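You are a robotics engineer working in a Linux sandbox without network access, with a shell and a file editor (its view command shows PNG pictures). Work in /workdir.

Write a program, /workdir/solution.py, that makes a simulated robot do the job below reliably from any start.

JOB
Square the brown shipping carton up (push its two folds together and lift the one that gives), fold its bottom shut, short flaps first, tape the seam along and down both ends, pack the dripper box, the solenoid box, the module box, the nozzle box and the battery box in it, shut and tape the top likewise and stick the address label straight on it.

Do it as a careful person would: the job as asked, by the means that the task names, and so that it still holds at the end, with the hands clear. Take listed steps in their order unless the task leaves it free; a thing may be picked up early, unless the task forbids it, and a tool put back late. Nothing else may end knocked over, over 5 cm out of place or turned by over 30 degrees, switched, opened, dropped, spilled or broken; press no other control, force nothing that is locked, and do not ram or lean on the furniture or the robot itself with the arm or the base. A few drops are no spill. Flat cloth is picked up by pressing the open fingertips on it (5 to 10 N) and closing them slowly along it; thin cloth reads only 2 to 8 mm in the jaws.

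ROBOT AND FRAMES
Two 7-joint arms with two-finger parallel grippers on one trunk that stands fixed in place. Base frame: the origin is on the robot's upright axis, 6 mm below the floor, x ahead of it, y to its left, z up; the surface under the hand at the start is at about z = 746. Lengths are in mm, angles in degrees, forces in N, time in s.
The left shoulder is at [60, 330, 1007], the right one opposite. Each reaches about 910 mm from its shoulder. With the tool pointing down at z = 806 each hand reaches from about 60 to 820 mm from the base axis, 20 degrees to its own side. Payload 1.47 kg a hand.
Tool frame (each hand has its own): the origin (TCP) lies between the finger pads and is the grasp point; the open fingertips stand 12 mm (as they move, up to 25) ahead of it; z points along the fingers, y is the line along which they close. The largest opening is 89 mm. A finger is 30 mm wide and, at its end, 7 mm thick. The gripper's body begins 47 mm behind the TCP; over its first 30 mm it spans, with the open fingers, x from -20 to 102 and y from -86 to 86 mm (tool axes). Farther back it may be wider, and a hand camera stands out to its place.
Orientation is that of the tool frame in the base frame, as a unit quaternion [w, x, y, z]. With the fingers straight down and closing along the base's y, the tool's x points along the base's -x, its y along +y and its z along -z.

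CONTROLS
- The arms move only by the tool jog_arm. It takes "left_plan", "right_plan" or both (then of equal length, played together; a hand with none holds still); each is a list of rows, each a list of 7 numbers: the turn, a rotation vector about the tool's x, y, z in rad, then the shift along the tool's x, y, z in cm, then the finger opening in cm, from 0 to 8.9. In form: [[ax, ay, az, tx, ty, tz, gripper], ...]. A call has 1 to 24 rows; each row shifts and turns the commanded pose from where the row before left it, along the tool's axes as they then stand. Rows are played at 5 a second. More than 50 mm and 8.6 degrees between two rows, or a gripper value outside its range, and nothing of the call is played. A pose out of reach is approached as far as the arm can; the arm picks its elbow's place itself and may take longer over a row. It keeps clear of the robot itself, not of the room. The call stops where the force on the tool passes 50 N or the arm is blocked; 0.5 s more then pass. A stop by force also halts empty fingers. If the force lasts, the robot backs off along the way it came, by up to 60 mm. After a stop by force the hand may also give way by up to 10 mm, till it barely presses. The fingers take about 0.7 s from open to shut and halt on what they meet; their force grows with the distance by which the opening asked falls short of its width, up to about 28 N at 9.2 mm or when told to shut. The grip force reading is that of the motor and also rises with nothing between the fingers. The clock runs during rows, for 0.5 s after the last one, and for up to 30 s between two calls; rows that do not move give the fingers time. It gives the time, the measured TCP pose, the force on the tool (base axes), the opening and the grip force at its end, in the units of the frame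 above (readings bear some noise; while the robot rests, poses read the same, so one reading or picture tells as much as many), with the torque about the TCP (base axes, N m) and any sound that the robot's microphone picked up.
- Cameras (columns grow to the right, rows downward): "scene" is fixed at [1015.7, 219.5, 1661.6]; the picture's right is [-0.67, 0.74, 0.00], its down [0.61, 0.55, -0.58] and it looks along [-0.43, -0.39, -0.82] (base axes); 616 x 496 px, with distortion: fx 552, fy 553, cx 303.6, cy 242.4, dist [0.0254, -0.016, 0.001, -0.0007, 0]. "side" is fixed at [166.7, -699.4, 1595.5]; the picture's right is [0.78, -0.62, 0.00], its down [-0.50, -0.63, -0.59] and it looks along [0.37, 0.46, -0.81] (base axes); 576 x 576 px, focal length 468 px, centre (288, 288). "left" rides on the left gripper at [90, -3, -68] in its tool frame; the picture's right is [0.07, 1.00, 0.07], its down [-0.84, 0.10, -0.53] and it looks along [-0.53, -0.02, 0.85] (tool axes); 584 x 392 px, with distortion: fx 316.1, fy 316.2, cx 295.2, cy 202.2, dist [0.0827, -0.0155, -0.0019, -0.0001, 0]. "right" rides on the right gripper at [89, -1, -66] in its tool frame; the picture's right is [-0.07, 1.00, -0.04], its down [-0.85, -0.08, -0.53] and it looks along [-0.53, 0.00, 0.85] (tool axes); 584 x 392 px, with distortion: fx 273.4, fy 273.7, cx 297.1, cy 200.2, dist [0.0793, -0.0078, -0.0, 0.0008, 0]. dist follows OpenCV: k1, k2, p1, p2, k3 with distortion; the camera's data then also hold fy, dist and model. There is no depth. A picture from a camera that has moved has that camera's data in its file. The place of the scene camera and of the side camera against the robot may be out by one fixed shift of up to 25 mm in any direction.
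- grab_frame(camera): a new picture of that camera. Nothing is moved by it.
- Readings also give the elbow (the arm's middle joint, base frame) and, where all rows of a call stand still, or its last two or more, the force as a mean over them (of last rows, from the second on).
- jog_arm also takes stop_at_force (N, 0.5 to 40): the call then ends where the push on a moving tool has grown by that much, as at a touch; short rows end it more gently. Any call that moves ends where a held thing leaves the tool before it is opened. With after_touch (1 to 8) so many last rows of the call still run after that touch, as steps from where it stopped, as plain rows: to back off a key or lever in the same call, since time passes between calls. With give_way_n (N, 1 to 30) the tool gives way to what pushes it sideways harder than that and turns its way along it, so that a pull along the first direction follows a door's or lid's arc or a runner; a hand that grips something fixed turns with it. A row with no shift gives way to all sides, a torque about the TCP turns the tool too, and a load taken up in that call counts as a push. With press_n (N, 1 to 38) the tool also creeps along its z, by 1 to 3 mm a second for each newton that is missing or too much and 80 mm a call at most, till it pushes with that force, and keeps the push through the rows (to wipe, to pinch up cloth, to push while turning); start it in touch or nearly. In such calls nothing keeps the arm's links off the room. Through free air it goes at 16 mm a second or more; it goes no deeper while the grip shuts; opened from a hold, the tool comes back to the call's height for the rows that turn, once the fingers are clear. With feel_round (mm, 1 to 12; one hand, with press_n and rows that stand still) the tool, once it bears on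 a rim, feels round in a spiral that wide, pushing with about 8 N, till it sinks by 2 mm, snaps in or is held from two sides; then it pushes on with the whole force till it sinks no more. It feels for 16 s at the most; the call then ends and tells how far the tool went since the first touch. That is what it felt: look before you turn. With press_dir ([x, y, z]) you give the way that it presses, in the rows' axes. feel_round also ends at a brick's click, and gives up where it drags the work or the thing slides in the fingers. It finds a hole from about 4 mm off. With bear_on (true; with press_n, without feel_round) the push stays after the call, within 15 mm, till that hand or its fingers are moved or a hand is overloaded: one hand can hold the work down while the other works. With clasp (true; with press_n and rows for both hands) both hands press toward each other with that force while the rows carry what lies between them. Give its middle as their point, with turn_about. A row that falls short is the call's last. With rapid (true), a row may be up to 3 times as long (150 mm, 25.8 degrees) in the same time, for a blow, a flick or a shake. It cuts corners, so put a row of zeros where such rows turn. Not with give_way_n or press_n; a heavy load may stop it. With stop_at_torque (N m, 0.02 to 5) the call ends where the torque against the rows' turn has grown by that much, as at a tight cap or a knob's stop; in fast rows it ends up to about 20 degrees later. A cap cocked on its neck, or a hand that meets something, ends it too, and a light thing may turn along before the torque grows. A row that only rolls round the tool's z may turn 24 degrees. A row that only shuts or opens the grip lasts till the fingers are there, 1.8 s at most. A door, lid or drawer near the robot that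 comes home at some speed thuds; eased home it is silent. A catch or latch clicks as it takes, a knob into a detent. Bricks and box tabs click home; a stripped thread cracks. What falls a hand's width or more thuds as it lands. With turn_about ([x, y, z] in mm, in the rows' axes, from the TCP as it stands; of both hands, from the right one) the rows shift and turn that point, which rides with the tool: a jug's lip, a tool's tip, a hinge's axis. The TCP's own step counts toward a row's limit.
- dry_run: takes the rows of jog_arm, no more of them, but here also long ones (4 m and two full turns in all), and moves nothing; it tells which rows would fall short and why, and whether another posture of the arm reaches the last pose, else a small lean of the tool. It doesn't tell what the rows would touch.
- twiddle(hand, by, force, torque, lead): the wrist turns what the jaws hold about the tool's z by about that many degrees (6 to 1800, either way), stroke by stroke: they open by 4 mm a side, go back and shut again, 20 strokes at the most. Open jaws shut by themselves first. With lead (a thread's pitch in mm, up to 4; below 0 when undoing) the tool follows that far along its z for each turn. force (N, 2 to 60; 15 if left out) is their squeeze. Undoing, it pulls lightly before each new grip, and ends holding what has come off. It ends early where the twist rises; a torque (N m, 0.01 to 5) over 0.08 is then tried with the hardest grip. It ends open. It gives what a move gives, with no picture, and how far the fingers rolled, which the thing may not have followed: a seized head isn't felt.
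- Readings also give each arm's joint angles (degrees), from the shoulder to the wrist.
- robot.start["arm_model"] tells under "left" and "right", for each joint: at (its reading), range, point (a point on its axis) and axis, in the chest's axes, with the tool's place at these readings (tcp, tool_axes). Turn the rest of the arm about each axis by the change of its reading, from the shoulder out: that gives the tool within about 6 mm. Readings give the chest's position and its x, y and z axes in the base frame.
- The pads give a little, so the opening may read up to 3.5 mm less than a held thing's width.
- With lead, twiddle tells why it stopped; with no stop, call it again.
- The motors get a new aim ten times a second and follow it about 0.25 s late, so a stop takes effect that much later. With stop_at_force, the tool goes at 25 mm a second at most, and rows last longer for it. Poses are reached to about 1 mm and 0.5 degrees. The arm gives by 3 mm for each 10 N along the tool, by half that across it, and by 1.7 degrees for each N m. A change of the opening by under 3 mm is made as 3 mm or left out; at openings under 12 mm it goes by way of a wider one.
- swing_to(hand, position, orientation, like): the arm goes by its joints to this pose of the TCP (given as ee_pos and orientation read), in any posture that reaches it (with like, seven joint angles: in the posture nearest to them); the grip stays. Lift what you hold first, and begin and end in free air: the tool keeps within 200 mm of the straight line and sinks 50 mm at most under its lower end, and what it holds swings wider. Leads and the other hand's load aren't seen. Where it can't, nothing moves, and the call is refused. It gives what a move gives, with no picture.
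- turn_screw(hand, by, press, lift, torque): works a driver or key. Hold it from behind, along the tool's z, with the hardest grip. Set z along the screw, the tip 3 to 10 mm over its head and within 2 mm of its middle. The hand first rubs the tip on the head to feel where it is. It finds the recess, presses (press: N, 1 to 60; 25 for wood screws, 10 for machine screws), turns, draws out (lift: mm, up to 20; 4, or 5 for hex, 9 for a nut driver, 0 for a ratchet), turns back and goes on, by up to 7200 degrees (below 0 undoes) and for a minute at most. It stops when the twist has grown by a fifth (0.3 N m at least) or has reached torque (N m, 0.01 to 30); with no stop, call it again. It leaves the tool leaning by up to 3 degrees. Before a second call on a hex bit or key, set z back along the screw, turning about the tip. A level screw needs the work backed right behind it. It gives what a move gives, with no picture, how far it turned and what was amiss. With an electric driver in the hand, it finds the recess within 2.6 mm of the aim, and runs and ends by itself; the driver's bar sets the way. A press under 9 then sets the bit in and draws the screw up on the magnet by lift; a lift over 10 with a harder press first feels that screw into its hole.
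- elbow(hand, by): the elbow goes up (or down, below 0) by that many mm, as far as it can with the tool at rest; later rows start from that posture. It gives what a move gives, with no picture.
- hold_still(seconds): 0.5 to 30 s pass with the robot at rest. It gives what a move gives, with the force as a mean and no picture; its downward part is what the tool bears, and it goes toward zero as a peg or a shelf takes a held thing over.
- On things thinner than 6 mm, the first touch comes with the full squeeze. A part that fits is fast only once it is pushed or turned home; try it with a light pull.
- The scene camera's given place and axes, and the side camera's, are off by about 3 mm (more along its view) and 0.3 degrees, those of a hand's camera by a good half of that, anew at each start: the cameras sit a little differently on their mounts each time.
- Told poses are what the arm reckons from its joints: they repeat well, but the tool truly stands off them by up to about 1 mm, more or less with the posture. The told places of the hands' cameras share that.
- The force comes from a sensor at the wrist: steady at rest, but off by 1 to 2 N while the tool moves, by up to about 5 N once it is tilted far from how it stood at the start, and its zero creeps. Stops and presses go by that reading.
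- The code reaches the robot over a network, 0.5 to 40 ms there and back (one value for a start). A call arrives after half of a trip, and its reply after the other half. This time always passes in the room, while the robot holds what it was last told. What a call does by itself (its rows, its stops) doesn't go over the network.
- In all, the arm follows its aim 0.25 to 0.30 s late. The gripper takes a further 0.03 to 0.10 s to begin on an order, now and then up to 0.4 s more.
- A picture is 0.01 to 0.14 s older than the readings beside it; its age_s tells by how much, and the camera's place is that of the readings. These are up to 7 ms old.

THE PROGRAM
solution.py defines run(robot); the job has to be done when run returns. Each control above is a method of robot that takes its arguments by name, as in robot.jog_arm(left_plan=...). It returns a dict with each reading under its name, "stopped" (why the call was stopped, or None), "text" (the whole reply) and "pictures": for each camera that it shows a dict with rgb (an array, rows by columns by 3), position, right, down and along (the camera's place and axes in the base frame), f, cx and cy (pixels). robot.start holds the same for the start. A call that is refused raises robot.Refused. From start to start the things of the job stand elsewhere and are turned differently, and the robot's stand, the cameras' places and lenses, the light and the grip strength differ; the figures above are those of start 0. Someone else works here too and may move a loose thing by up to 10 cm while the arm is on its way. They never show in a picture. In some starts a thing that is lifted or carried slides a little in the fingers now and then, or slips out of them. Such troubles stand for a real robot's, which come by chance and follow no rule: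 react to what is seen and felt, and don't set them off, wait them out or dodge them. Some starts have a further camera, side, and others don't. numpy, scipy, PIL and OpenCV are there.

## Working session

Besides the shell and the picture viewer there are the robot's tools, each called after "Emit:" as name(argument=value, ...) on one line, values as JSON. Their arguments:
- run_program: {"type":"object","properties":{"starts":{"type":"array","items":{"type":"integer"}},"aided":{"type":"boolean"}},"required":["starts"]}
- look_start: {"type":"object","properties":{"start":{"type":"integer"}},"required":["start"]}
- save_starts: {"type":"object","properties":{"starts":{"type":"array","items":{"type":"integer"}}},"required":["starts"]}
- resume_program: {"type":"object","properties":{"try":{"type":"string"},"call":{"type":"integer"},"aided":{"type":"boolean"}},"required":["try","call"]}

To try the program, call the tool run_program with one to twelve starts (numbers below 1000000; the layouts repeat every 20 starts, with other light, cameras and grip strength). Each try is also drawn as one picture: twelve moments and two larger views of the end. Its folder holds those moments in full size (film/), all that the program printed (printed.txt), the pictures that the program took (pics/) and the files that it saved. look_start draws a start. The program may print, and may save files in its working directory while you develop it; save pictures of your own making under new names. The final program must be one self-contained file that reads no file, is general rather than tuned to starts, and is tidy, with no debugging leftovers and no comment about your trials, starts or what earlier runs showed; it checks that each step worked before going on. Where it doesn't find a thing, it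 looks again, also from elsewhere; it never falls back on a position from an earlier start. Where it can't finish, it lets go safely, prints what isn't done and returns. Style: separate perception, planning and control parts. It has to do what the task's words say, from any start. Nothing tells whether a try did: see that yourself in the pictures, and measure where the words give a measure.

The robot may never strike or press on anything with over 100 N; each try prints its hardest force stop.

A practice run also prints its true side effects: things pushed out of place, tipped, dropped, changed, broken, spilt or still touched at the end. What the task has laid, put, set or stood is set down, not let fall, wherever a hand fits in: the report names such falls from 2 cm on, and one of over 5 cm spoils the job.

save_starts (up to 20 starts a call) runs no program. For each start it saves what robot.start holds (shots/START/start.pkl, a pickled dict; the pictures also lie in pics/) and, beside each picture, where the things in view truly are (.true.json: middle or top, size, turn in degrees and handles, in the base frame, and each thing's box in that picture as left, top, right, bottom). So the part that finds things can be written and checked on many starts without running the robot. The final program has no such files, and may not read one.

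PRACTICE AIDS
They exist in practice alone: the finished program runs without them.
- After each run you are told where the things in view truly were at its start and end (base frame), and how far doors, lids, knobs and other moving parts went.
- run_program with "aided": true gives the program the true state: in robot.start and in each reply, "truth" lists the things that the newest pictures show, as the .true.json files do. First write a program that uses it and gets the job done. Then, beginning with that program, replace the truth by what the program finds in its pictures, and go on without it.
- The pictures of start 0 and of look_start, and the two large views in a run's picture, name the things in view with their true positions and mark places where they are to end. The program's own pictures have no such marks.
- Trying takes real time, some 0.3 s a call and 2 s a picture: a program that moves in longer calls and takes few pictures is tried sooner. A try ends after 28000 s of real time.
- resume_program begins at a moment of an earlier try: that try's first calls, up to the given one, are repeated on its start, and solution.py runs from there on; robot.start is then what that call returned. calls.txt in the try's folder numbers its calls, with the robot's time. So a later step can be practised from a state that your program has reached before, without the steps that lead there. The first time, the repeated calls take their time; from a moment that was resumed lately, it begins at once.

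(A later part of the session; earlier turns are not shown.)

View /workdir/v/scene0.png

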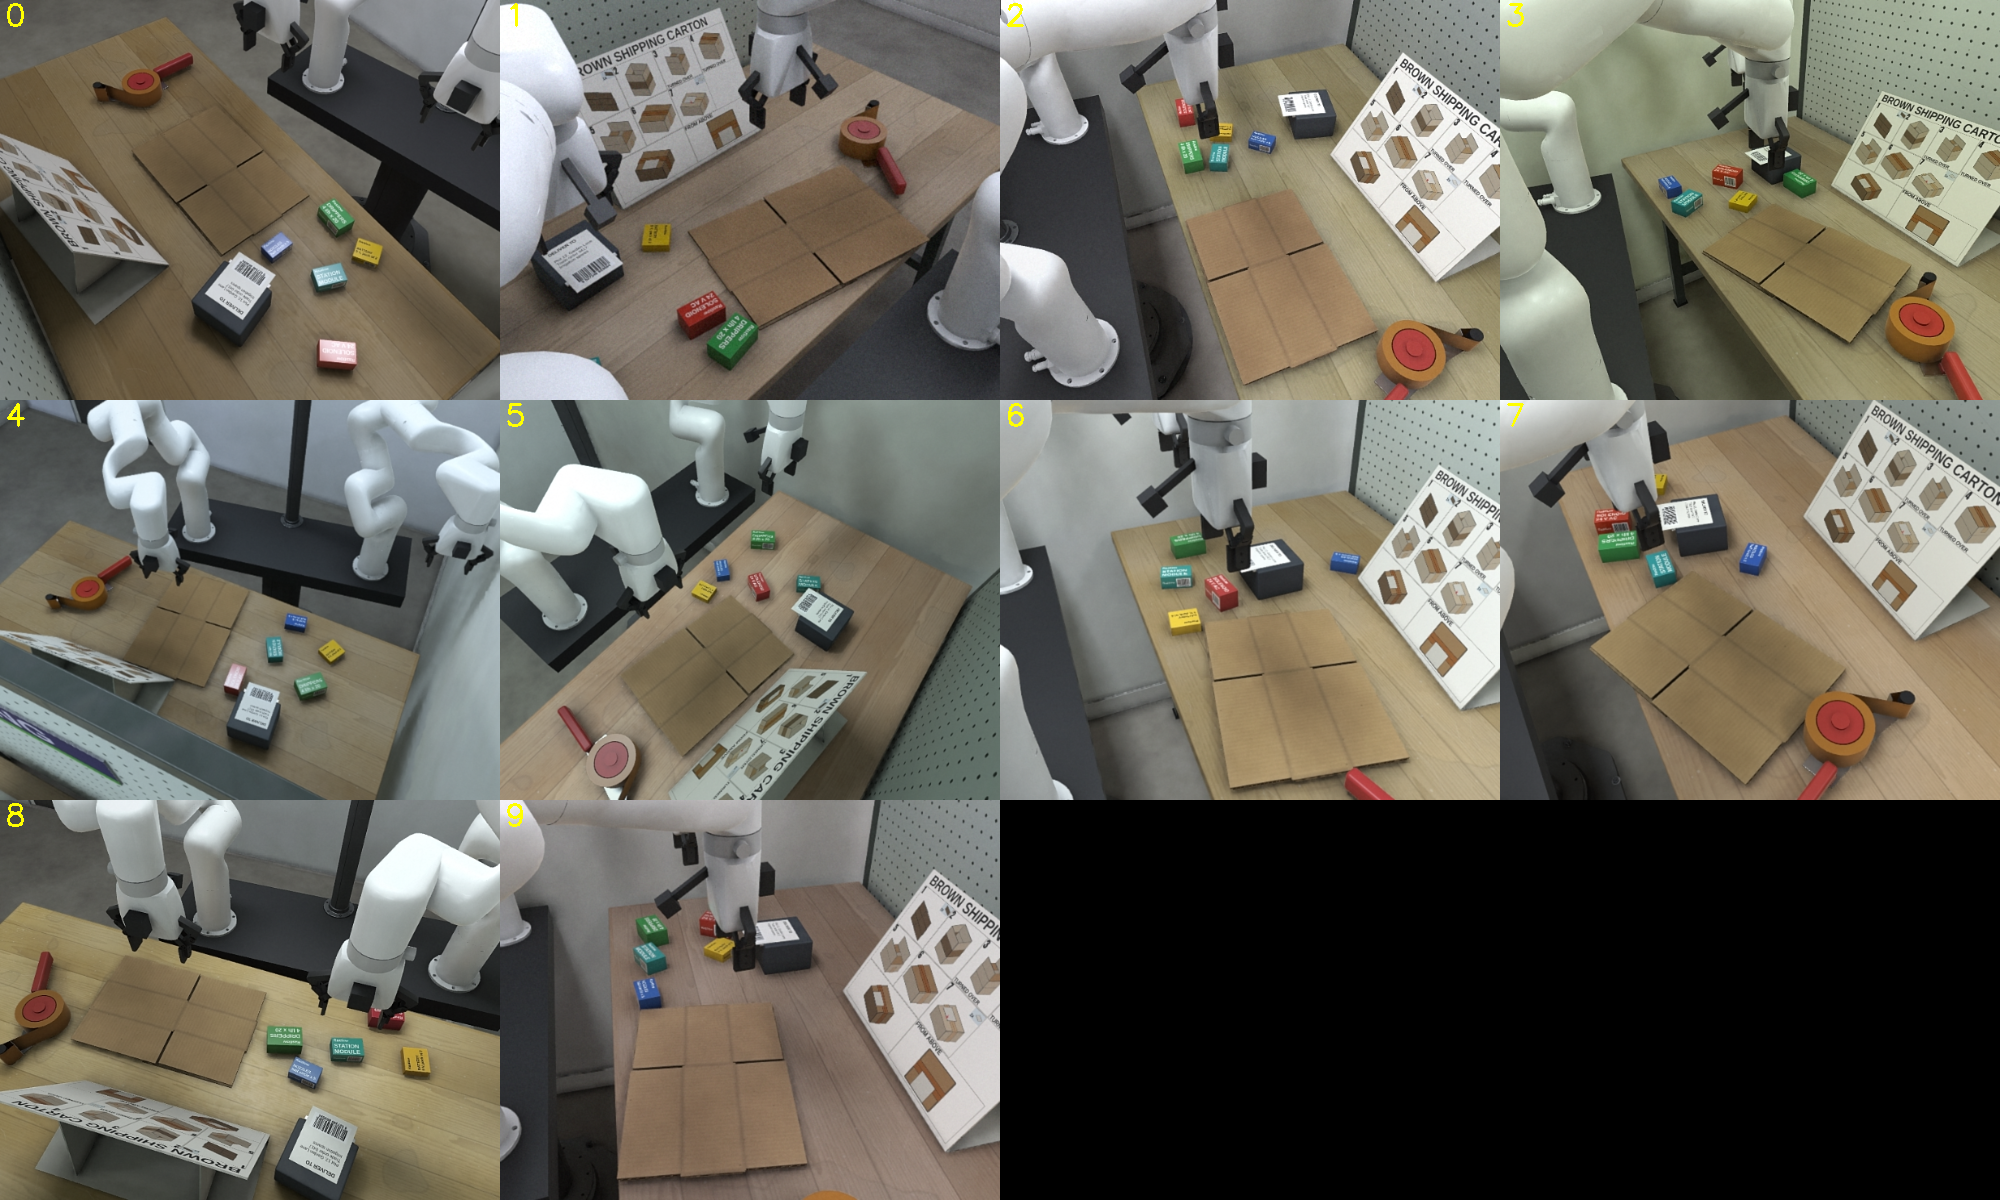

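View /workdir/v/scene1.png

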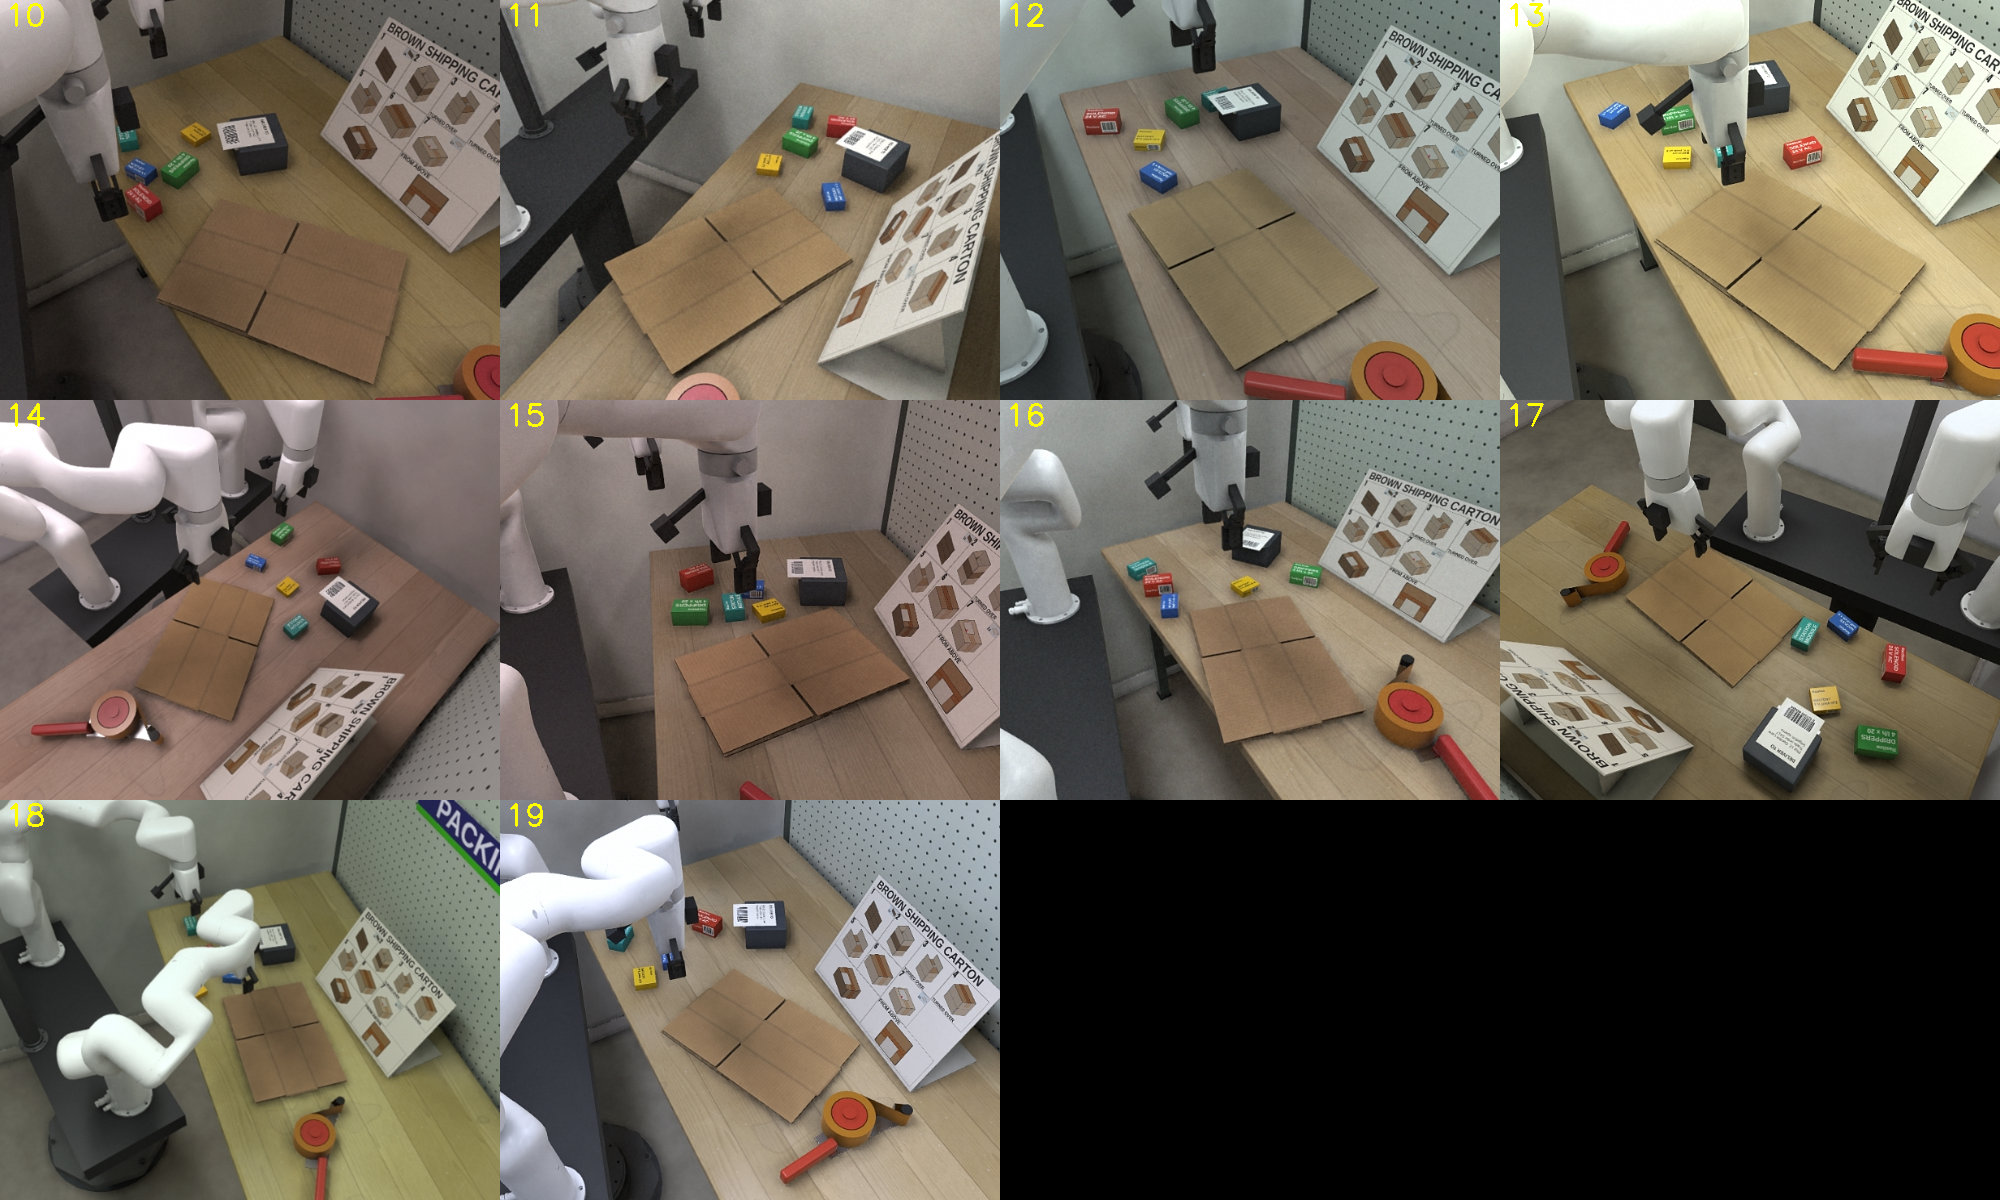

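```bash
cd /workdir; cat > tr.py <<'E'
import json,glob
def truth(i):
    d={}
    for f in glob.glob(f'shots/{i}/pics/*.true.json'):
        for t in json.load(open(f))['things']: d[t['name']]=t
    return d
E
python3 -c "
from tr import *
import pickle
names=set()
for i in range(20):
    d=truth(i); names|=set(d)
    s=pickle.load(open(f'shots/{i}/start.pkl','rb'))
    print(i, s['left_ee_pos'],s['right_ee_pos'])
    for n in ['brown shipping carton','brown shipping carton inside','address label']:
        if n in d: print('   ',n,{k:v for k,v in d[n].items() if k in ('centre','top','size','yaw')})
    print('   ',[(n[:3],[int(x) for x in d[n]['centre'][:2]],[int(x) for x in d[n]['size']]) for n in sorted(d) if n.endswith('box')])
print(names)
"
```

```text
0 [373.0, 117.4, 1085.6] [443.1, -242.9, 1098.1]
    brown shipping carton {'centre': [554.0, -223.0, 748.0], 'size': [220.0, 91.0, 4.0], 'yaw': -100.0}
    brown shipping carton inside {'top': [515.0, -216.0, 840.0], 'size': [208.0, 168.0], 'yaw': -100.0}
    address label {'centre': [750.0, -39.0, 821.0], 'size': [91.0, 114.0, 0.0], 'yaw': -84.0}
    [('bat', [484, 100], [56, 50, 21]), ('dri', [459, -5], [75, 47, 37]), ('mod', [593, 73], [65, 42, 32]), ('noz', [610, -58], [61, 39, 28]), ('sol', [717, 179], [70, 41, 41])]
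1 [440.4, 141.3, 1031.6] [451.6, -256.2, 1022.7]
    brown shipping carton {'centre': [401.0, -197.0, 737.0], 'size': [220.0, 91.0, 4.0], 'yaw': -103.0}
    brown shipping carton inside {'top': [363.0, -188.0, 829.0], 'size': [208.0, 168.0], 'yaw': -103.0}
    address label {'centre': [575.0, 93.0, 810.0], 'size': [91.0, 114.0, 0.0], 'yaw': -90.0}
    [('bat', [580, -64], [57, 52, 21]), ('dri', [300, -6], [76, 48, 38]), ('mod', [399, 205], [67, 43, 32]), ('noz', [310, 227], [62, 40, 29]), ('sol', [373, -3], [72, 42, 42])]
2 [437.5, 150.7, 1017.7] [362.5, -147.8, 1080.3]
    brown shipping carton {'centre': [443.0, -189.0, 732.0], 'size': [220.0, 91.0, 4.0], 'yaw': -88.0}
    brown shipping carton inside {'top': [403.0, -190.0, 824.0], 'size': [208.0, 168.0], 'yaw': -88.0}
    address label {'centre': [687.0, 145.0, 806.0], 'size': [91.0, 114.0, 0.0], 'yaw': -102.0}
    [('bat', [467, 176], [59, 53, 22]), ('dri', [364, 100], [79, 49, 40]), ('mod', [434, 75], [69, 44, 34]), ('noz', [558, 97], [64, 42, 30]), ('sol', [390, 282], [74, 43, 43])]
3 [557.4, 319.8, 1015.7] [453.3, -93.6, 1022.7]
    brown shipping carton {'centre': [497.0, -46.0, 741.0], 'size': [220.0, 91.0, 4.0], 'yaw': -62.0}
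    brown shipping carton inside {'top': [462.0, -64.0, 833.0], 'size': [208.0, 168.0], 'yaw': -62.0}
    address label {'centre': [620.0, 275.0, 814.0], 'size': [91.0, 114.0, 0.0], 'yaw': -79.0}
    [('bat', [490, 144], [65, 58, 24]), ('dri', [673, 161], [86, 54, 43]), ('mod', [341, 185], [76, 49, 37]), ('noz', [314, 289], [70, 45, 32]), ('sol', [487, 274], [81, 47, 47])]
4 [298.3, 501.4, 1069.1] [504.7, -245.1, 1006.5]
    brown shipping carton {'centre': [393.0, -196.0, 751.0], 'size': [220.0, 91.0, 4.0], 'yaw': -4.0}
    brown shipping carton inside {'top': [391.0, -236.0, 842.0], 'size': [208.0, 168.0], 'yaw': -4.0}
    address label {'centre': [725.0, 95.0, 824.0], 'size': [91.0, 114.0, 0.0], 'yaw': -93.0}
    [('bat', [464, 260], [62, 56, 23]), ('dri', [602, 221], [82, 51, 41]), ('mod', [509, 88], [72, 46, 35]), ('noz', [390, 129], [67, 43, 31]), ('sol', [644, 5], [77, 45, 45])]
5 [405.3, 223.4, 1049.7] [412.3, -210.4, 1022.2]
    brown shipping carton {'centre': [517.0, -98.0, 732.0], 'size': [220.0, 91.0, 4.0], 'yaw': -99.0}
    brown shipping carton inside {'top': [478.0, -92.0, 824.0], 'size': [208.0, 168.0], 'yaw': -99.0}
    address label {'centre': [648.0, 110.0, 806.0], 'size': [91.0, 114.0, 0.0], 'yaw': -90.0}
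    [('bat', [331, -18], [60, 54, 22]), ('dri', [347, 263], [80, 50, 40]), ('mod', [568, 205], [70, 45, 34]), ('noz', [321, 79], [65, 42, 30]), ('sol', [455, 98], [75, 44, 44])]
6 [442.1, 136.6, 1051.3] [400.1, -233.3, 1044.4]
    brown shipping carton {'centre': [529.0, -159.0, 743.0], 'size': [220.0, 91.0, 4.0], 'yaw': -104.0}
    brown shipping carton inside {'top': [490.0, -150.0, 835.0], 'size': [208.0, 168.0], 'yaw': -104.0}
    address label {'centre': [589.0, 67.0, 817.0], 'size': [91.0, 114.0, 0.0], 'yaw': -92.0}
    [('bat', [389, -8], [59, 53, 22]), ('dri', [491, 277], [79, 49, 40]), ('mod', [422, 151], [69, 44, 34]), ('noz', [810, 47], [64, 41, 30]), ('sol', [490, 43], [74, 43, 43])]
7 [443.9, 131.9, 1034.0] [426.6, -179.7, 1074.1]
    brown shipping carton {'centre': [466.0, -143.0, 745.0], 'size': [220.0, 91.0, 4.0], 'yaw': -72.0}
    brown shipping carton inside {'top': [428.0, -155.0, 837.0], 'size': [208.0, 168.0], 'yaw': -72.0}
    address label {'centre': [601.0, 105.0, 818.0], 'size': [91.0, 114.0, 0.0], 'yaw': -109.0}
    [('bat', [618, 331], [61, 55, 23]), ('dri', [451, 141], [82, 51, 41]), ('mod', [502, 29], [72, 46, 35]), ('noz', [688, -47], [67, 43, 31]), ('sol', [470, 227], [77, 45, 45])]
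8 [455.2, 84.5, 1012.8] [433.7, -277.2, 1035.8]
    brown shipping carton {'centre': [402.0, -223.0, 744.0], 'size': [220.0, 91.0, 4.0], 'yaw': -90.0}
    brown shipping carton inside {'top': [362.0, -223.0, 836.0], 'size': [208.0, 168.0], 'yaw': -90.0}
    address label {'centre': [620.0, 95.0, 818.0], 'size': [91.0, 114.0, 0.0], 'yaw': -100.0}
    [('bat', [359, 256], [59, 53, 22]), ('dri', [397, -36], [79, 49, 40]), ('mod', [379, 106], [69, 45, 34]), ('noz', [462, 29], [64, 42, 30]), ('sol', [263, 177], [74, 44, 44])]
9 [496.3, 111.5, 987.5] [487.3, -289.4, 990.1]
    brown shipping carton {'centre': [452.0, -217.0, 739.0], 'size': [220.0, 91.0, 4.0], 'yaw': -102.0}
    brown shipping carton inside {'top': [413.0, -209.0, 831.0], 'size': [208.0, 168.0], 'yaw': -102.0}
    address label {'centre': [654.0, 23.0, 813.0], 'size': [91.0, 114.0, 0.0], 'yaw': -94.0}
    [('bat', [557, 83], [63, 57, 23]), ('dri', [412, 201], [84, 53, 42]), ('mod', [389, 84], [74, 47, 36]), ('noz', [364, -49], [68, 44, 32]), ('sol', [573, 178], [79, 46, 46])]
10 [544.1, 355.5, 996.3] [372.3, -121.2, 1083.7]
    brown shipping carton {'centre': [565.0, -74.0, 747.0], 'size': [220.0, 91.0, 4.0], 'yaw': -46.0}
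    brown shipping carton inside {'top': [537.0, -102.0, 838.0], 'size': [208.0, 168.0], 'yaw': -46.0}
    address label {'centre': [686.0, 202.0, 820.0], 'size': [91.0, 114.0, 0.0], 'yaw': -100.0}
    [('bat', [602, 315], [56, 50, 20]), ('dri', [529, 202], [74, 46, 37]), ('mod', [447, 363], [65, 42, 32]), ('noz', [448, 236], [60, 39, 28]), ('sol', [431, 136], [70, 41, 41])]
11 [379.0, 95.3, 1060.9] [427.8, -247.9, 1043.0]
    brown shipping carton {'centre': [616.0, -211.0, 750.0], 'size': [220.0, 91.0, 4.0], 'yaw': -126.0}
    brown shipping carton inside {'top': [584.0, -187.0, 842.0], 'size': [208.0, 168.0], 'yaw': -126.0}
    address label {'centre': [762.0, 97.0, 824.0], 'size': [91.0, 114.0, 0.0], 'yaw': -110.0}
    [('bat', [548, 26], [59, 53, 21]), ('dri', [599, 125], [78, 49, 39]), ('mod', [575, 250], [68, 44, 33]), ('noz', [717, -44], [64, 41, 29]), ('sol', [686, 226], [73, 43, 43])]
12 [377.8, 102.4, 1078.4] [421.9, -190.0, 1078.4]
    brown shipping carton {'centre': [445.0, -199.0, 737.0], 'size': [220.0, 91.0, 4.0], 'yaw': -81.0}
    brown shipping carton inside {'top': [405.0, -205.0, 828.0], 'size': [208.0, 168.0], 'yaw': -81.0}
    address label {'centre': [610.0, 92.0, 810.0], 'size': [91.0, 114.0, 0.0], 'yaw': -88.0}
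    [('bat', [399, 105], [62, 55, 23]), ('dri', [500, 181], [82, 51, 41]), ('mod', [606, 209], [72, 46, 35]), ('noz', [377, -42], [67, 43, 31]), ('sol', [315, 210], [77, 45, 45])]
13 [405.3, 225.0, 1062.5] [442.0, -139.2, 1003.4]
    brown shipping carton {'centre': [507.0, -64.0, 751.0], 'size': [220.0, 91.0, 4.0], 'yaw': -61.0}
    brown shipping carton inside {'top': [473.0, -83.0, 842.0], 'size': [208.0, 168.0], 'yaw': -61.0}
    address label {'centre': [639.0, 326.0, 824.0], 'size': [91.0, 114.0, 0.0], 'yaw': -93.0}
    [('bat', [431, 171], [56, 50, 21]), ('dri', [458, 293], [75, 47, 37]), ('mod', [528, 153], [65, 42, 32]), ('noz', [331, 362], [61, 39, 28]), ('sol', [679, 89], [70, 41, 41])]
14 [441.3, 139.5, 1008.0] [454.3, -201.3, 1079.6]
    brown shipping carton {'centre': [420.0, -149.0, 748.0], 'size': [220.0, 91.0, 4.0], 'yaw': -71.0}
    brown shipping carton inside {'top': [383.0, -162.0, 840.0], 'size': [208.0, 168.0], 'yaw': -71.0}
    address label {'centre': [686.0, 91.0, 822.0], 'size': [91.0, 114.0, 0.0], 'yaw': -99.0}
    [('bat', [520, 55], [55, 50, 20]), ('dri', [375, 227], [74, 46, 37]), ('mod', [621, -51], [65, 42, 31]), ('noz', [380, 68], [60, 39, 28]), ('sol', [579, 202], [69, 41, 41])]
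15 [371.2, 126.0, 1075.8] [409.7, -214.7, 1032.6]
    brown shipping carton {'centre': [447.0, -174.0, 738.0], 'size': [220.0, 91.0, 4.0], 'yaw': 2.0}
    brown shipping carton inside {'top': [448.0, -214.0, 830.0], 'size': [208.0, 168.0], 'yaw': 2.0}
    address label {'centre': [720.0, 68.0, 812.0], 'size': [91.0, 114.0, 0.0], 'yaw': -116.0}
    [('bat', [586, 27], [61, 55, 23]), ('dri', [413, 84], [82, 51, 41]), ('mod', [511, 67], [72, 46, 35]), ('noz', [583, 127], [67, 43, 31]), ('sol', [473, 228], [77, 45, 45])]
16 [467.5, 385.0, 1070.4] [387.8, -51.2, 1088.4]
    brown shipping carton {'centre': [498.0, 73.0, 738.0], 'size': [220.0, 91.0, 4.0], 'yaw': -96.0}
    brown shipping carton inside {'top': [459.0, 77.0, 830.0], 'size': [208.0, 168.0], 'yaw': -96.0}
    address label {'centre': [627.0, 381.0, 811.0], 'size': [91.0, 114.0, 0.0], 'yaw': -47.0}
    [('bat', [548, 241], [60, 54, 22]), ('dri', [722, 221], [80, 50, 40]), ('mod', [300, 423], [70, 45, 34]), ('noz', [335, 224], [65, 42, 30]), ('sol', [326, 317], [75, 44, 44])]
17 [376.4, 108.3, 1092.7] [446.8, -319.7, 1033.3]
    brown shipping carton {'centre': [410.0, -217.0, 741.0], 'size': [220.0, 91.0, 4.0], 'yaw': -103.0}
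    brown shipping carton inside {'top': [371.0, -208.0, 833.0], 'size': [208.0, 168.0], 'yaw': -103.0}
    address label {'centre': [620.0, 25.0, 814.0], 'size': [91.0, 114.0, 0.0], 'yaw': -97.0}
    [('bat', [498, 56], [61, 55, 22]), ('dri', [539, 188], [81, 51, 41]), ('mod', [361, -55], [71, 46, 35]), ('noz', [294, 18], [66, 43, 31]), ('sol', [340, 163], [76, 45, 45])]
18 [462.4, 16.9, 1014.8] [429.1, -318.1, 1015.1]
    brown shipping carton {'centre': [560.0, -305.0, 734.0], 'size': [220.0, 91.0, 4.0], 'yaw': -108.0}
    brown shipping carton inside {'top': [523.0, -293.0, 826.0], 'size': [208.0, 168.0], 'yaw': -108.0}
    address label {'centre': [700.0, -69.0, 808.0], 'size': [91.0, 114.0, 0.0], 'yaw': -112.0}
    [('bat', [409, -92], [58, 52, 21]), ('dri', [434, 7], [78, 48, 39]), ('mod', [542, 174], [68, 44, 33]), ('noz', [539, -108], [63, 41, 29]), ('sol', [522, 0], [73, 43, 43])]
19 [480.1, 422.2, 1057.9] [386.3, -64.5, 1064.0]
    brown shipping carton {'centre': [513.0, -2.0, 739.0], 'size': [220.0, 91.0, 4.0], 'yaw': -57.0}
    brown shipping carton inside {'top': [480.0, -24.0, 831.0], 'size': [208.0, 168.0], 'yaw': -57.0}
    address label {'centre': [659.0, 276.0, 812.0], 'size': [91.0, 114.0, 0.0], 'yaw': -105.0}
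    [('bat', [334, 189], [61, 55, 22]), ('dri', [422, 333], [81, 51, 41]), ('mod', [296, 354], [71, 46, 35]), ('noz', [410, 243], [66, 43, 31]), ('sol', [538, 337], [76, 45, 45])]
{'dripper box', 'brown shipping carton front top flap', 'battery box', 'brown shipping carton left top flap', 'nozzle box', 'brown shipping carton right top flap', 'brown shipping carton right bottom flap', 'brown shipping carton inside', 'label feeder', 'brown shipping carton back bottom flap', 'address label', 'brown shipping carton left wall', 'brown shipping carton back top flap', 'brown shipping carton left bottom flap', 'brown shipping carton back wall', 'solenoid box', 'brown shipping carton front bottom flap', 'brown shipping carton', 'module box', 'brown shipping carton right wall'}
```

```bash
cd /workdir; python3 -c "
from tr import *
d=truth(8)
for n in sorted(d):
    if not n.endswith('box'): print({k:v for k,v in d[n].items() if k!='box'})
for i in range(20):
    d=truth(i)
    if 'label feeder' in d: print(i,d['label feeder'],d['address label'])
"
```

```text
{'name': 'address label', 'centre': [620.0, 95.0, 818.0], 'size': [91.0, 114.0, 0.0], 'yaw': -100.0, 'tilt': 0, 'foot_top_z': [817.0, 818.0]}
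{'name': 'brown shipping carton', 'centre': [402.0, -223.0, 744.0], 'size': [220.0, 91.0, 4.0], 'yaw': -90.0, 'tilt': 0, 'foot_top_z': [742.0, 746.0]}
{'name': 'brown shipping carton back top flap', 'centre': [492.0, -403.0, 754.0], 'handles': [[530.0, -403.0, 754.0]], 'moves': 'turns', 'axis': [0.0, 1.0, 0.0], 'pivot': [447.0, -403.0, 754.0], 'now': 0.0, 'shut_open': [90.0, 0.0]}
{'name': 'brown shipping carton back wall', 'centre': [401.0, -403.0, 754.0], 'moves': 'turns', 'axis': [-1.0, 0.0, 0.0], 'pivot': [401.0, -513.0, 752.0], 'now': 178.0, 'shut_open': [90.0, 0.0]}
{'name': 'brown shipping carton front bottom flap', 'centre': [310.0, -223.0, 744.0], 'handles': [[273.0, -187.0, 744.0]], 'moves': 'turns', 'axis': [0.0, 1.0, 0.0], 'pivot': [356.0, -223.0, 744.0], 'now': 0.0, 'shut_open': [90.0, 0.0]}
{'name': 'brown shipping carton front top flap', 'centre': [493.0, -223.0, 744.0], 'handles': [[530.0, -223.0, 744.0]], 'moves': 'turns', 'axis': [0.0, -1.0, 0.0], 'pivot': [447.0, -223.0, 744.0], 'now': 0.0, 'shut_open': [90.0, 0.0]}
{'name': 'brown shipping carton inside', 'top': [362.0, -223.0, 836.0], 'size': [208.0, 168.0], 'yaw': -90.0}
{'name': 'brown shipping carton left bottom flap', 'centre': [314.0, -202.0, 751.0], 'handles': [[277.0, -231.0, 752.0]], 'moves': 'turns', 'axis': [0.0, -1.0, 0.03], 'pivot': [360.0, -203.0, 751.0], 'now': 0.0, 'shut_open': [90.0, 0.0]}
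{'name': 'brown shipping carton left top flap', 'centre': [489.0, -203.0, 751.0], 'handles': [[526.0, -203.0, 751.0]], 'moves': 'turns', 'axis': [0.0, 1.0, -0.03], 'pivot': [443.0, -203.0, 751.0], 'now': 0.0, 'shut_open': [90.0, 0.0]}
{'name': 'brown shipping carton left wall', 'centre': [402.0, -203.0, 751.0], 'moves': 'turns', 'axis': [-1.0, 0.0, 0.0], 'pivot': [401.0, -293.0, 753.0], 'now': 2.0, 'shut_open': [90.0, 0.0]}
{'name': 'label feeder', 'centre': [646.0, 91.0, 780.0], 'size': [120.0, 118.0, 75.0], 'yaw': -100.0, 'tilt': 0, 'foot_top_z': [742.0, 817.0]}
1 {'name': 'label feeder', 'centre': [601.0, 94.0, 773.0], 'size': [120.0, 118.0, 75.0], 'yaw': -90.0, 'tilt': 0, 'foot_top_z': [735.0, 810.0], 'box': [192, 194, 287, 285]} {'name': 'address label', 'centre': [575.0, 93.0, 810.0], 'size': [91.0, 114.0, 0.0], 'yaw': -90.0, 'tilt': 0, 'foot_top_z': [810.0, 811.0], 'box': [200, 199, 276, 271]}
2 {'name': 'label feeder', 'centre': [712.0, 140.0, 768.0], 'size': [120.0, 118.0, 75.0], 'yaw': -102.0, 'tilt': 0, 'foot_top_z': [730.0, 805.0], 'box': [265, 251, 349, 335]} {'name': 'address label', 'centre': [687.0, 145.0, 806.0], 'size': [91.0, 114.0, 0.0], 'yaw': -102.0, 'tilt': 0, 'foot_top_z': [805.0, 806.0], 'box': [276, 268, 346, 325]}
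3 {'name': 'label feeder', 'centre': [645.0, 280.0, 777.0], 'size': [120.0, 118.0, 75.0], 'yaw': -79.0, 'tilt': 0, 'foot_top_z': [739.0, 814.0], 'box': [179, 122, 309, 242]} {'name': 'address label', 'centre': [620.0, 275.0, 814.0], 'size': [91.0, 114.0, 0.0], 'yaw': -79.0, 'tilt': 0, 'foot_top_z': [814.0, 815.0], 'box': [180, 115, 294, 225]}
6 {'name': 'label feeder', 'centre': [615.0, 66.0, 779.0], 'size': [120.0, 118.0, 75.0], 'yaw': -92.0, 'tilt': 0, 'foot_top_z': [742.0, 817.0], 'box': [190, 174, 297, 277]} {'name': 'address label', 'centre': [589.0, 67.0, 817.0], 'size': [91.0, 114.0, 0.0], 'yaw': -92.0, 'tilt': 0, 'foot_top_z': [816.0, 817.0], 'box': [196, 181, 285, 262]}
7 {'name': 'label feeder', 'centre': [626.0, 97.0, 781.0], 'size': [120.0, 118.0, 75.0], 'yaw': -109.0, 'tilt': 0, 'foot_top_z': [743.0, 818.0], 'box': [232, 222, 341, 332]} {'name': 'address label', 'centre': [601.0, 105.0, 818.0], 'size': [91.0, 114.0, 0.0], 'yaw': -109.0, 'tilt': 0, 'foot_top_z': [818.0, 819.0], 'box': [245, 232, 339, 318]}
8 {'name': 'label feeder', 'centre': [646.0, 91.0, 780.0], 'size': [120.0, 118.0, 75.0], 'yaw': -100.0, 'tilt': 0, 'foot_top_z': [742.0, 817.0], 'box': [255, 188, 352, 283]} {'name': 'address label', 'centre': [620.0, 95.0, 818.0], 'size': [91.0, 114.0, 0.0], 'yaw': -100.0, 'tilt': 0, 'foot_top_z': [817.0, 818.0], 'box': [265, 199, 350, 270]}
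10 {'name': 'label feeder', 'centre': [712.0, 197.0, 782.0], 'size': [120.0, 118.0, 75.0], 'yaw': -100.0, 'tilt': 0, 'foot_top_z': [745.0, 820.0], 'box': [83, 230, 209, 337]} {'name': 'address label', 'centre': [686.0, 202.0, 820.0], 'size': [91.0, 114.0, 0.0], 'yaw': -100.0, 'tilt': 0, 'foot_top_z': [819.0, 821.0], 'box': [90, 244, 186, 323]}
14 {'name': 'label feeder', 'centre': [711.0, 87.0, 784.0], 'size': [120.0, 118.0, 75.0], 'yaw': -99.0, 'tilt': 0, 'foot_top_z': [746.0, 821.0], 'box': [208, 250, 300, 344]} {'name': 'address label', 'centre': [686.0, 91.0, 822.0], 'size': [91.0, 114.0, 0.0], 'yaw': -99.0, 'tilt': 0, 'foot_top_z': [821.0, 822.0], 'box': [218, 270, 295, 333]}
16 {'name': 'label feeder', 'centre': [646.0, 399.0, 774.0], 'size': [120.0, 118.0, 75.0], 'yaw': -47.0, 'tilt': 0, 'foot_top_z': [736.0, 811.0], 'box': [242, 182, 344, 283]} {'name': 'address label', 'centre': [627.0, 381.0, 811.0], 'size': [91.0, 114.0, 0.0], 'yaw': -47.0, 'tilt': 0, 'foot_top_z': [811.0, 812.0], 'box': [233, 192, 327, 271]}
19 {'name': 'label feeder', 'centre': [684.0, 270.0, 775.0], 'size': [120.0, 118.0, 75.0], 'yaw': -105.0, 'tilt': 0, 'foot_top_z': [737.0, 812.0], 'box': [107, 212, 222, 323]} {'name': 'address label', 'centre': [659.0, 276.0, 812.0], 'size': [91.0, 114.0, 0.0], 'yaw': -105.0, 'tilt': 0, 'foot_top_z': [812.0, 813.0], 'box': [120, 222, 206, 308]}
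```

Emit:
look_start(start=8)

```text
clock: 0.0
left_ee_pos: [455.2, 84.5, 1012.8]
left_orientation: [0.0, 0.001, 1.0, 0.0]
left_wrist_force: [0.0, 0.0, 0.0]
left_torque: [0.0, 0.0, 0.0]
left_width: 88.7
left_grip_force: 0.1
left_joint angles: [24.2, -2.4, 7.6, 112.0, 0.3, 70.3, -148.4]
left_elbow: [94.0, 306.9, 1302.0]
right_ee_pos: [433.7, -277.2, 1035.8]
right_orientation: [-0.001, 0.0, 1.0, 0.001]
right_wrist_force: [0.0, 0.0, 0.0]
right_torque: [0.0, 0.0, 0.0]
right_width: 88.7
right_grip_force: 0.1
right_joint angles: [83.7, -43.9, -55.1, 122.8, -34.6, 86.7, -139.9]
right_elbow: [83.1, -515.0, 1238.9]
chest position: [0.0, 0.2, 1006.9]
chest axes: [[1.0, -0.0004, 0.0], [0.0004, 1.0, 0.0], [0.0, 0.0, 1.0]]
pictures: runs/002_start8/pics/000_scene.png, runs/002_start8/pics/000_right.png, runs/002_start8/pics/000_left.png, runs/002_start8/pics/000_side.png
```

```bash
cd /workdir; mkdir -p src; cat > src/base.py <<'E'
import math, time, os, pickle
import numpy as np
import cv2
from scipy.spatial.transform import Rotation as Rot

def V(*a): return np.array(a, float)
def unit(v):
    v = np.asarray(v, float); return v / np.linalg.norm(v)
def quat_to_mat(q): return Rot.from_quat([q[1], q[2], q[3], q[0]]).as_matrix()
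def mat_to_quat(R):
    q = Rot.from_matrix(R).as_quat(); return [q[3], q[0], q[1], q[2]]
def rot(axis, deg): return Rot.from_rotvec(unit(axis) * math.radians(deg)).as_matrix()
X, Y, Z = np.eye(3)
def frame(z, x=None, y=None):
    z = unit(z)
    if x is not None:
        x = unit(x - z * np.dot(x, z)); y = np.cross(z, x)
    else:
        y = unit(y - z * np.dot(y, z)); x = np.cross(y, z)
    return np.column_stack([x, y, z])
DOWN = frame(-Z, x=-X)

class Bot:
    def __init__(s, robot):
        s.r = robot; s.last = robot.start
        s.grip = {h: min(89., robot.start[h + '_width']) for h in ('left', 'right')}
    def pos(s, h): return V(*s.last[h + '_ee_pos'])
    def ori(s, h): return quat_to_mat(s.last[h + '_orientation'])
    def force(s, h): return V(*s.last[h + '_wrist_force'])
    def rows(s, h, poses):
        p, R = s.pos(h), s.ori(h); out = []
        for q, Q, g in poses:
            out.append(list(Rot.from_matrix(R.T @ Q).as_rotvec()) + list(R.T @ (q - p) / 10) + [g / 10])
            p, R = q, Q
        return out
    def line(s, h, q, Q=None, g=None, step=40, n=None):
        p, R = s.pos(h), s.ori(h)
        Q = R if Q is None else Q
        if g is not None: s.grip[h] = g
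        rv = Rot.from_matrix(R.T @ Q).as_rotvec()
        n = n or max(1, math.ceil(np.linalg.norm(q - p) / step), math.ceil(np.degrees(np.linalg.norm(rv)) / 8))
        return [(p + (q - p) * k / n, R @ Rot.from_rotvec(rv * k / n).as_matrix(), s.grip[h]) for k in range(1, n + 1)]
    def move(s, h, q, Q=None, g=None, step=40, **kw):
        ps = s.line(h, np.asarray(q, float), Q, g, step)
        for i in range(0, len(ps), 24):
            s.last = s.r.jog_arm(**{h + '_plan': s.rows(h, ps[i:i + 24])}, **kw)
            if s.last['stopped']: break
        print('move', h, np.round(q), '->', s.pos(h), 'F', s.force(h), s.last['stopped'], s.last[h+'_joint angles'])
        return s.last
E
cat > src/e1.py <<'E'
def run(robot):
    b = Bot(robot)
    print(os.getcwd(), [a for a in dir(robot) if not a.startswith('_')])
    r = b.move('right', V(520,-280,1050), rot(Y,-25)@DOWN)
    print(r['text']); print(r.keys(), r['pictures'].keys())
    r = robot.grab_frame(camera='right'); print(r['text']); print(r.keys())
    b.move('right', V(660,-200,1000), rot(Y,-25)@DOWN); robot.grab_frame(camera='right')
    b.move('right', V(660,-400,1000), rot(Y,-25)@DOWN); robot.grab_frame(camera='right')
    b.move('right', V(620,-300,900), rot(Y,-25)@DOWN); robot.grab_frame(camera='right')
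    b.move('right', V(480,-600,980), rot(Y,25)@DOWN); robot.grab_frame(camera='right')
    b.move('right', V(580,-600,880), rot(Y,10)@DOWN); robot.grab_frame(camera='right')
    b.move('right', V(560,-500,850), rot(Z,-80)@rot(Y,-10)@DOWN); robot.grab_frame(camera='right')
    b.move('right', V(400,-500,850), rot(Z,-80)@rot(Y,-10)@DOWN); robot.grab_frame(camera='right')
    b.move('left', V(500,100,830), rot(Y,-30)@DOWN); robot.grab_frame(camera='left')
    print(robot.dry_run(right_plan=[[0,0,0,0,0,-30,5],[0,0,0,-60,0,0,5]]))
E
cat src/base.py src/e1.py > solution.py
```

```text
(no output)
```

Emit:
run_program(starts=[8], aided=true)

```text
start 8: the program ran to its end; ended at 18 s after 19 calls; force stops 0; side effects: none; picture: runs/003_start8/film.png
truly, at the start (base frame, mm): brown shipping carton middle [402.0, -223.0, 744.0], turned -90.0 degrees; dripper box middle [397.0, -36.0, 762.0], turned -75.0 degrees; brown shipping carton inside top [362.0, -223.0, 836.0], turned -90.0 degrees; solenoid box middle [263.0, 177.0, 764.0], turned -81.0 degrees; module box middle [379.0, 106.0, 759.0], turned 105.0 degrees; nozzle box middle [462.0, 29.0, 757.0], turned 81.0 degrees; battery box middle [359.0, 256.0, 753.0], turned -169.0 degrees; address label middle [620.0, 95.0, 818.0], turned -100.0 degrees; brown shipping carton left wall middle [402.0, -203.0, 751.0], turned to 2.0 degrees (shut 90.0, open 0.0); brown shipping carton left top flap middle [489.0, -203.0, 751.0], turned to 0.0 degrees (shut 90.0, open 0.0); brown shipping carton front top flap middle [493.0, -223.0, 744.0], turned to 0.0 degrees (shut 90.0, open 0.0); label feeder middle [646.0, 91.0, 780.0], turned -100.0 degrees; brown shipping carton back wall middle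 [401.0, -403.0, 754.0], turned to 178.0 degrees (shut 90.0, open 0.0); brown shipping carton back top flap middle [492.0, -403.0, 754.0], turned to 0.0 degrees (shut 90.0, open 0.0); brown shipping carton left bottom flap middle [314.0, -202.0, 751.0], turned to 0.0 degrees (shut 90.0, open 0.0); brown shipping carton front bottom flap middle [310.0, -223.0, 744.0], turned to 0.0 degrees (shut 90.0, open 0.0)
truly, at the end (base frame, mm): brown shipping carton middle [402.0, -223.0, 744.0], turned -90.0 degrees; dripper box middle [397.0, -36.0, 762.0], turned -75.0 degrees; brown shipping carton inside top [362.0, -223.0, 836.0], turned -90.0 degrees; solenoid box middle [263.0, 177.0, 764.0], turned -81.0 degrees; module box middle [379.0, 106.0, 759.0], turned 105.0 degrees; nozzle box middle [462.0, 29.0, 757.0], turned 81.0 degrees; battery box middle [359.0, 256.0, 753.0], turned -169.0 degrees; address label middle [620.0, 95.0, 818.0], turned -100.0 degrees; brown shipping carton back wall middle [401.0, -403.0, 754.0], turned to 178.0 degrees (shut 90.0, open 0.0); label feeder middle [646.0, 91.0, 780.0], turned -100.0 degrees; red tape gun middle [472.0, -618.0, 771.0], turned 22.0 degrees; brown shipping carton back bottom flap middle [310.0, -402.0, 754.0], turned to 0.0 degrees (shut 90.0, open 0.0); brown shipping carton back top flap middle [492.0, -403.0, 754.0], turned to 0.0 degrees (shut 90.0, open 0.0); brown shipping carton front bottom flap middle [310.0, -223.0, 744.0], turned to 0.0 degrees (shut 90.0, open 0.0); brown shipping carton front top flap middle [493.0, -223.0, 744.0], turned to 0.0 degrees (shut 90.0, open 0.0); brown shipping carton left top flap middle [489.0, -203.0, 751.0], turned to 0.0 degrees (shut 90.0, open 0.0)
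truly, parts that move: brown shipping carton left wall turns from 90 (shut) to 0 (open) degrees: 2 at the start, 2 to 2 on the way, 2 at the end; brown shipping carton left top flap turns from 90 (shut) to 0 (open) degrees: 0 at the start, 0 to 0 on the way, 0 at the end; brown shipping carton front top flap turns from 90 (shut) to 0 (open) degrees: 0 at the start, 0 to 0 on the way, 0 at the end; brown shipping carton back wall turns from 90 (shut) to 0 (open) degrees: 178 at the start, 178 to 178 on the way, 178 at the end; brown shipping carton back top flap turns from 90 (shut) to 0 (open) degrees: 0 at the start, 0 to 0 on the way, 0 at the end; brown shipping carton left bottom flap turns from 90 (shut) to 0 (open) degrees: 0 at the start, 0 to 0 on the way, 0 at the end; brown shipping carton front bottom flap turns from 90 (shut) to 0 (open) degrees: 0 at the start, 0 to 0 on the way, 0 at the end; brown shipping carton back bottom flap turns from 90 (shut) to 0 (open) degrees: 0 at the start, 0 to 0 on the way, 0 at the end
de', 'top': [362.0, -223.0, 836.0], 'size': [208.0, 168.0], 'yaw': -90.0}, {'name': 'solenoid box', 'centre': [263.0, 177.0, 764.0], 'size': [74.0, 44.0, 44.0], 'yaw': -81.0, 'tilt': 0, 'foot_top_z': [742.0, 786.0]}, {'name': 'module box', 'centre': [379.0, 106.0, 759.0], 'size': [69.0, 45.0, 34.0], 'yaw': 105.0, 'tilt': 0, 'foot_top_z': [742.0, 776.0]}, {'name': 'nozzle box', 'centre': [462.0, 29.0, 757.0], 'size': [64.0, 42.0, 30.0], 'yaw': 81.0, 'tilt': 0, 'foot_top_z': [742.0, 772.0]}, {'name': 'battery box', 'centre': [359.0, 256.0, 753.0], 'size': [59.0, 53.0, 22.0], 'yaw': -169.0, 'tilt': 0, 'foot_top_z': [742.0, 764.0]}, {'name': 'address label', 'centre': [620.0, 95.0, 818.0], 'size': [91.0, 114.0, 0.0], 'yaw': -100.0, 'tilt': 0, 'foot_top_z':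 [817.0, 818.0]}, {'name': 'brown shipping carton back wall', 'centre': [401.0, -403.0, 754.0], 'moves': 'turns', 'axis': [-1.0, 0.0, 0.0], 'pivot': [401.0, -513.0, 752.0], 'now': 178.0, 'shut_open': [90.0, 0.0]}, {'name': 'label feeder', 'centre': [646.0, 91.0, 780.0], 'size': [120.0, 118.0, 75.0], 'yaw': -100.0, 'tilt': 0, 'foot_top_z': [742.0, 817.0]}, {'name': 'red tape gun', 'centre': [472.0, -618.0, 771.0], 'size': [307.0, 125.0, 58.0], 'yaw': 22.0, 'tilt': 0, 'foot_top_z': [742.0, 800.0], 'handles': [[392.0, -669.0, 771.0]]}, {'name': 'brown shipping carton back bottom flap', 'centre': [310.0, -402.0, 754.0], 'handles': [[272.0, -438.0, 754.0]], 'moves': 'turns', 'axis': [0.0, -1.0, 0.0], 'pivot': [355.0, -403.0, 754.0], 'now': 0.0, 'shut_open': [90.0, 0.0]}, {'name': 'brown shipping carton back top flap', 'centre': [492.0, -403.0, 754.0], 'handles': [[530.0, -403.0, 754.0]], 'moves': 'turns', 'axis': [0.0, 1.0, 0.0], 'pivot': [447.0, -403.0, 754.0], 'now': 0.0, 'shut_open': [90.0, 0.0]}, {'name': 'brown shipping carton front bottom flap', 'centre': [310.0, -223.0, 744.0], 'handles': [[273.0, -187.0, 744.0]], 'moves': 'turns', 'axis': [0.0, 1.0, 0.0], 'pivot': [356.0, -223.0, 744.0], 'now': 0.0, 'shut_open': [90.0, 0.0]}, {'name': 'brown shipping carton front top flap', 'centre': [493.0, -223.0, 744.0], 'handles': [[530.0, -223.0, 744.0]], 'moves': 'turns', 'axis': [0.0, -1.0, 0.0], 'pivot': [447.0, -223.0, 744.0], 'now': 0.0, 'shut_open': [90.0, 0.0]}, {'name': 'brown shipping carton left top flap', 'centre': [489.0, -203.0, 751.0], 'handles': [[526.0, -203.0, 751.0]], 'moves': 'turns', 'axis': [0.0, 1.0, -0.03], 'pivot': [443.0, -203.0, 751.0], 'now': 0.0, 'shut_open': [90.0, 0.0]}], 'pictures': {}}
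```

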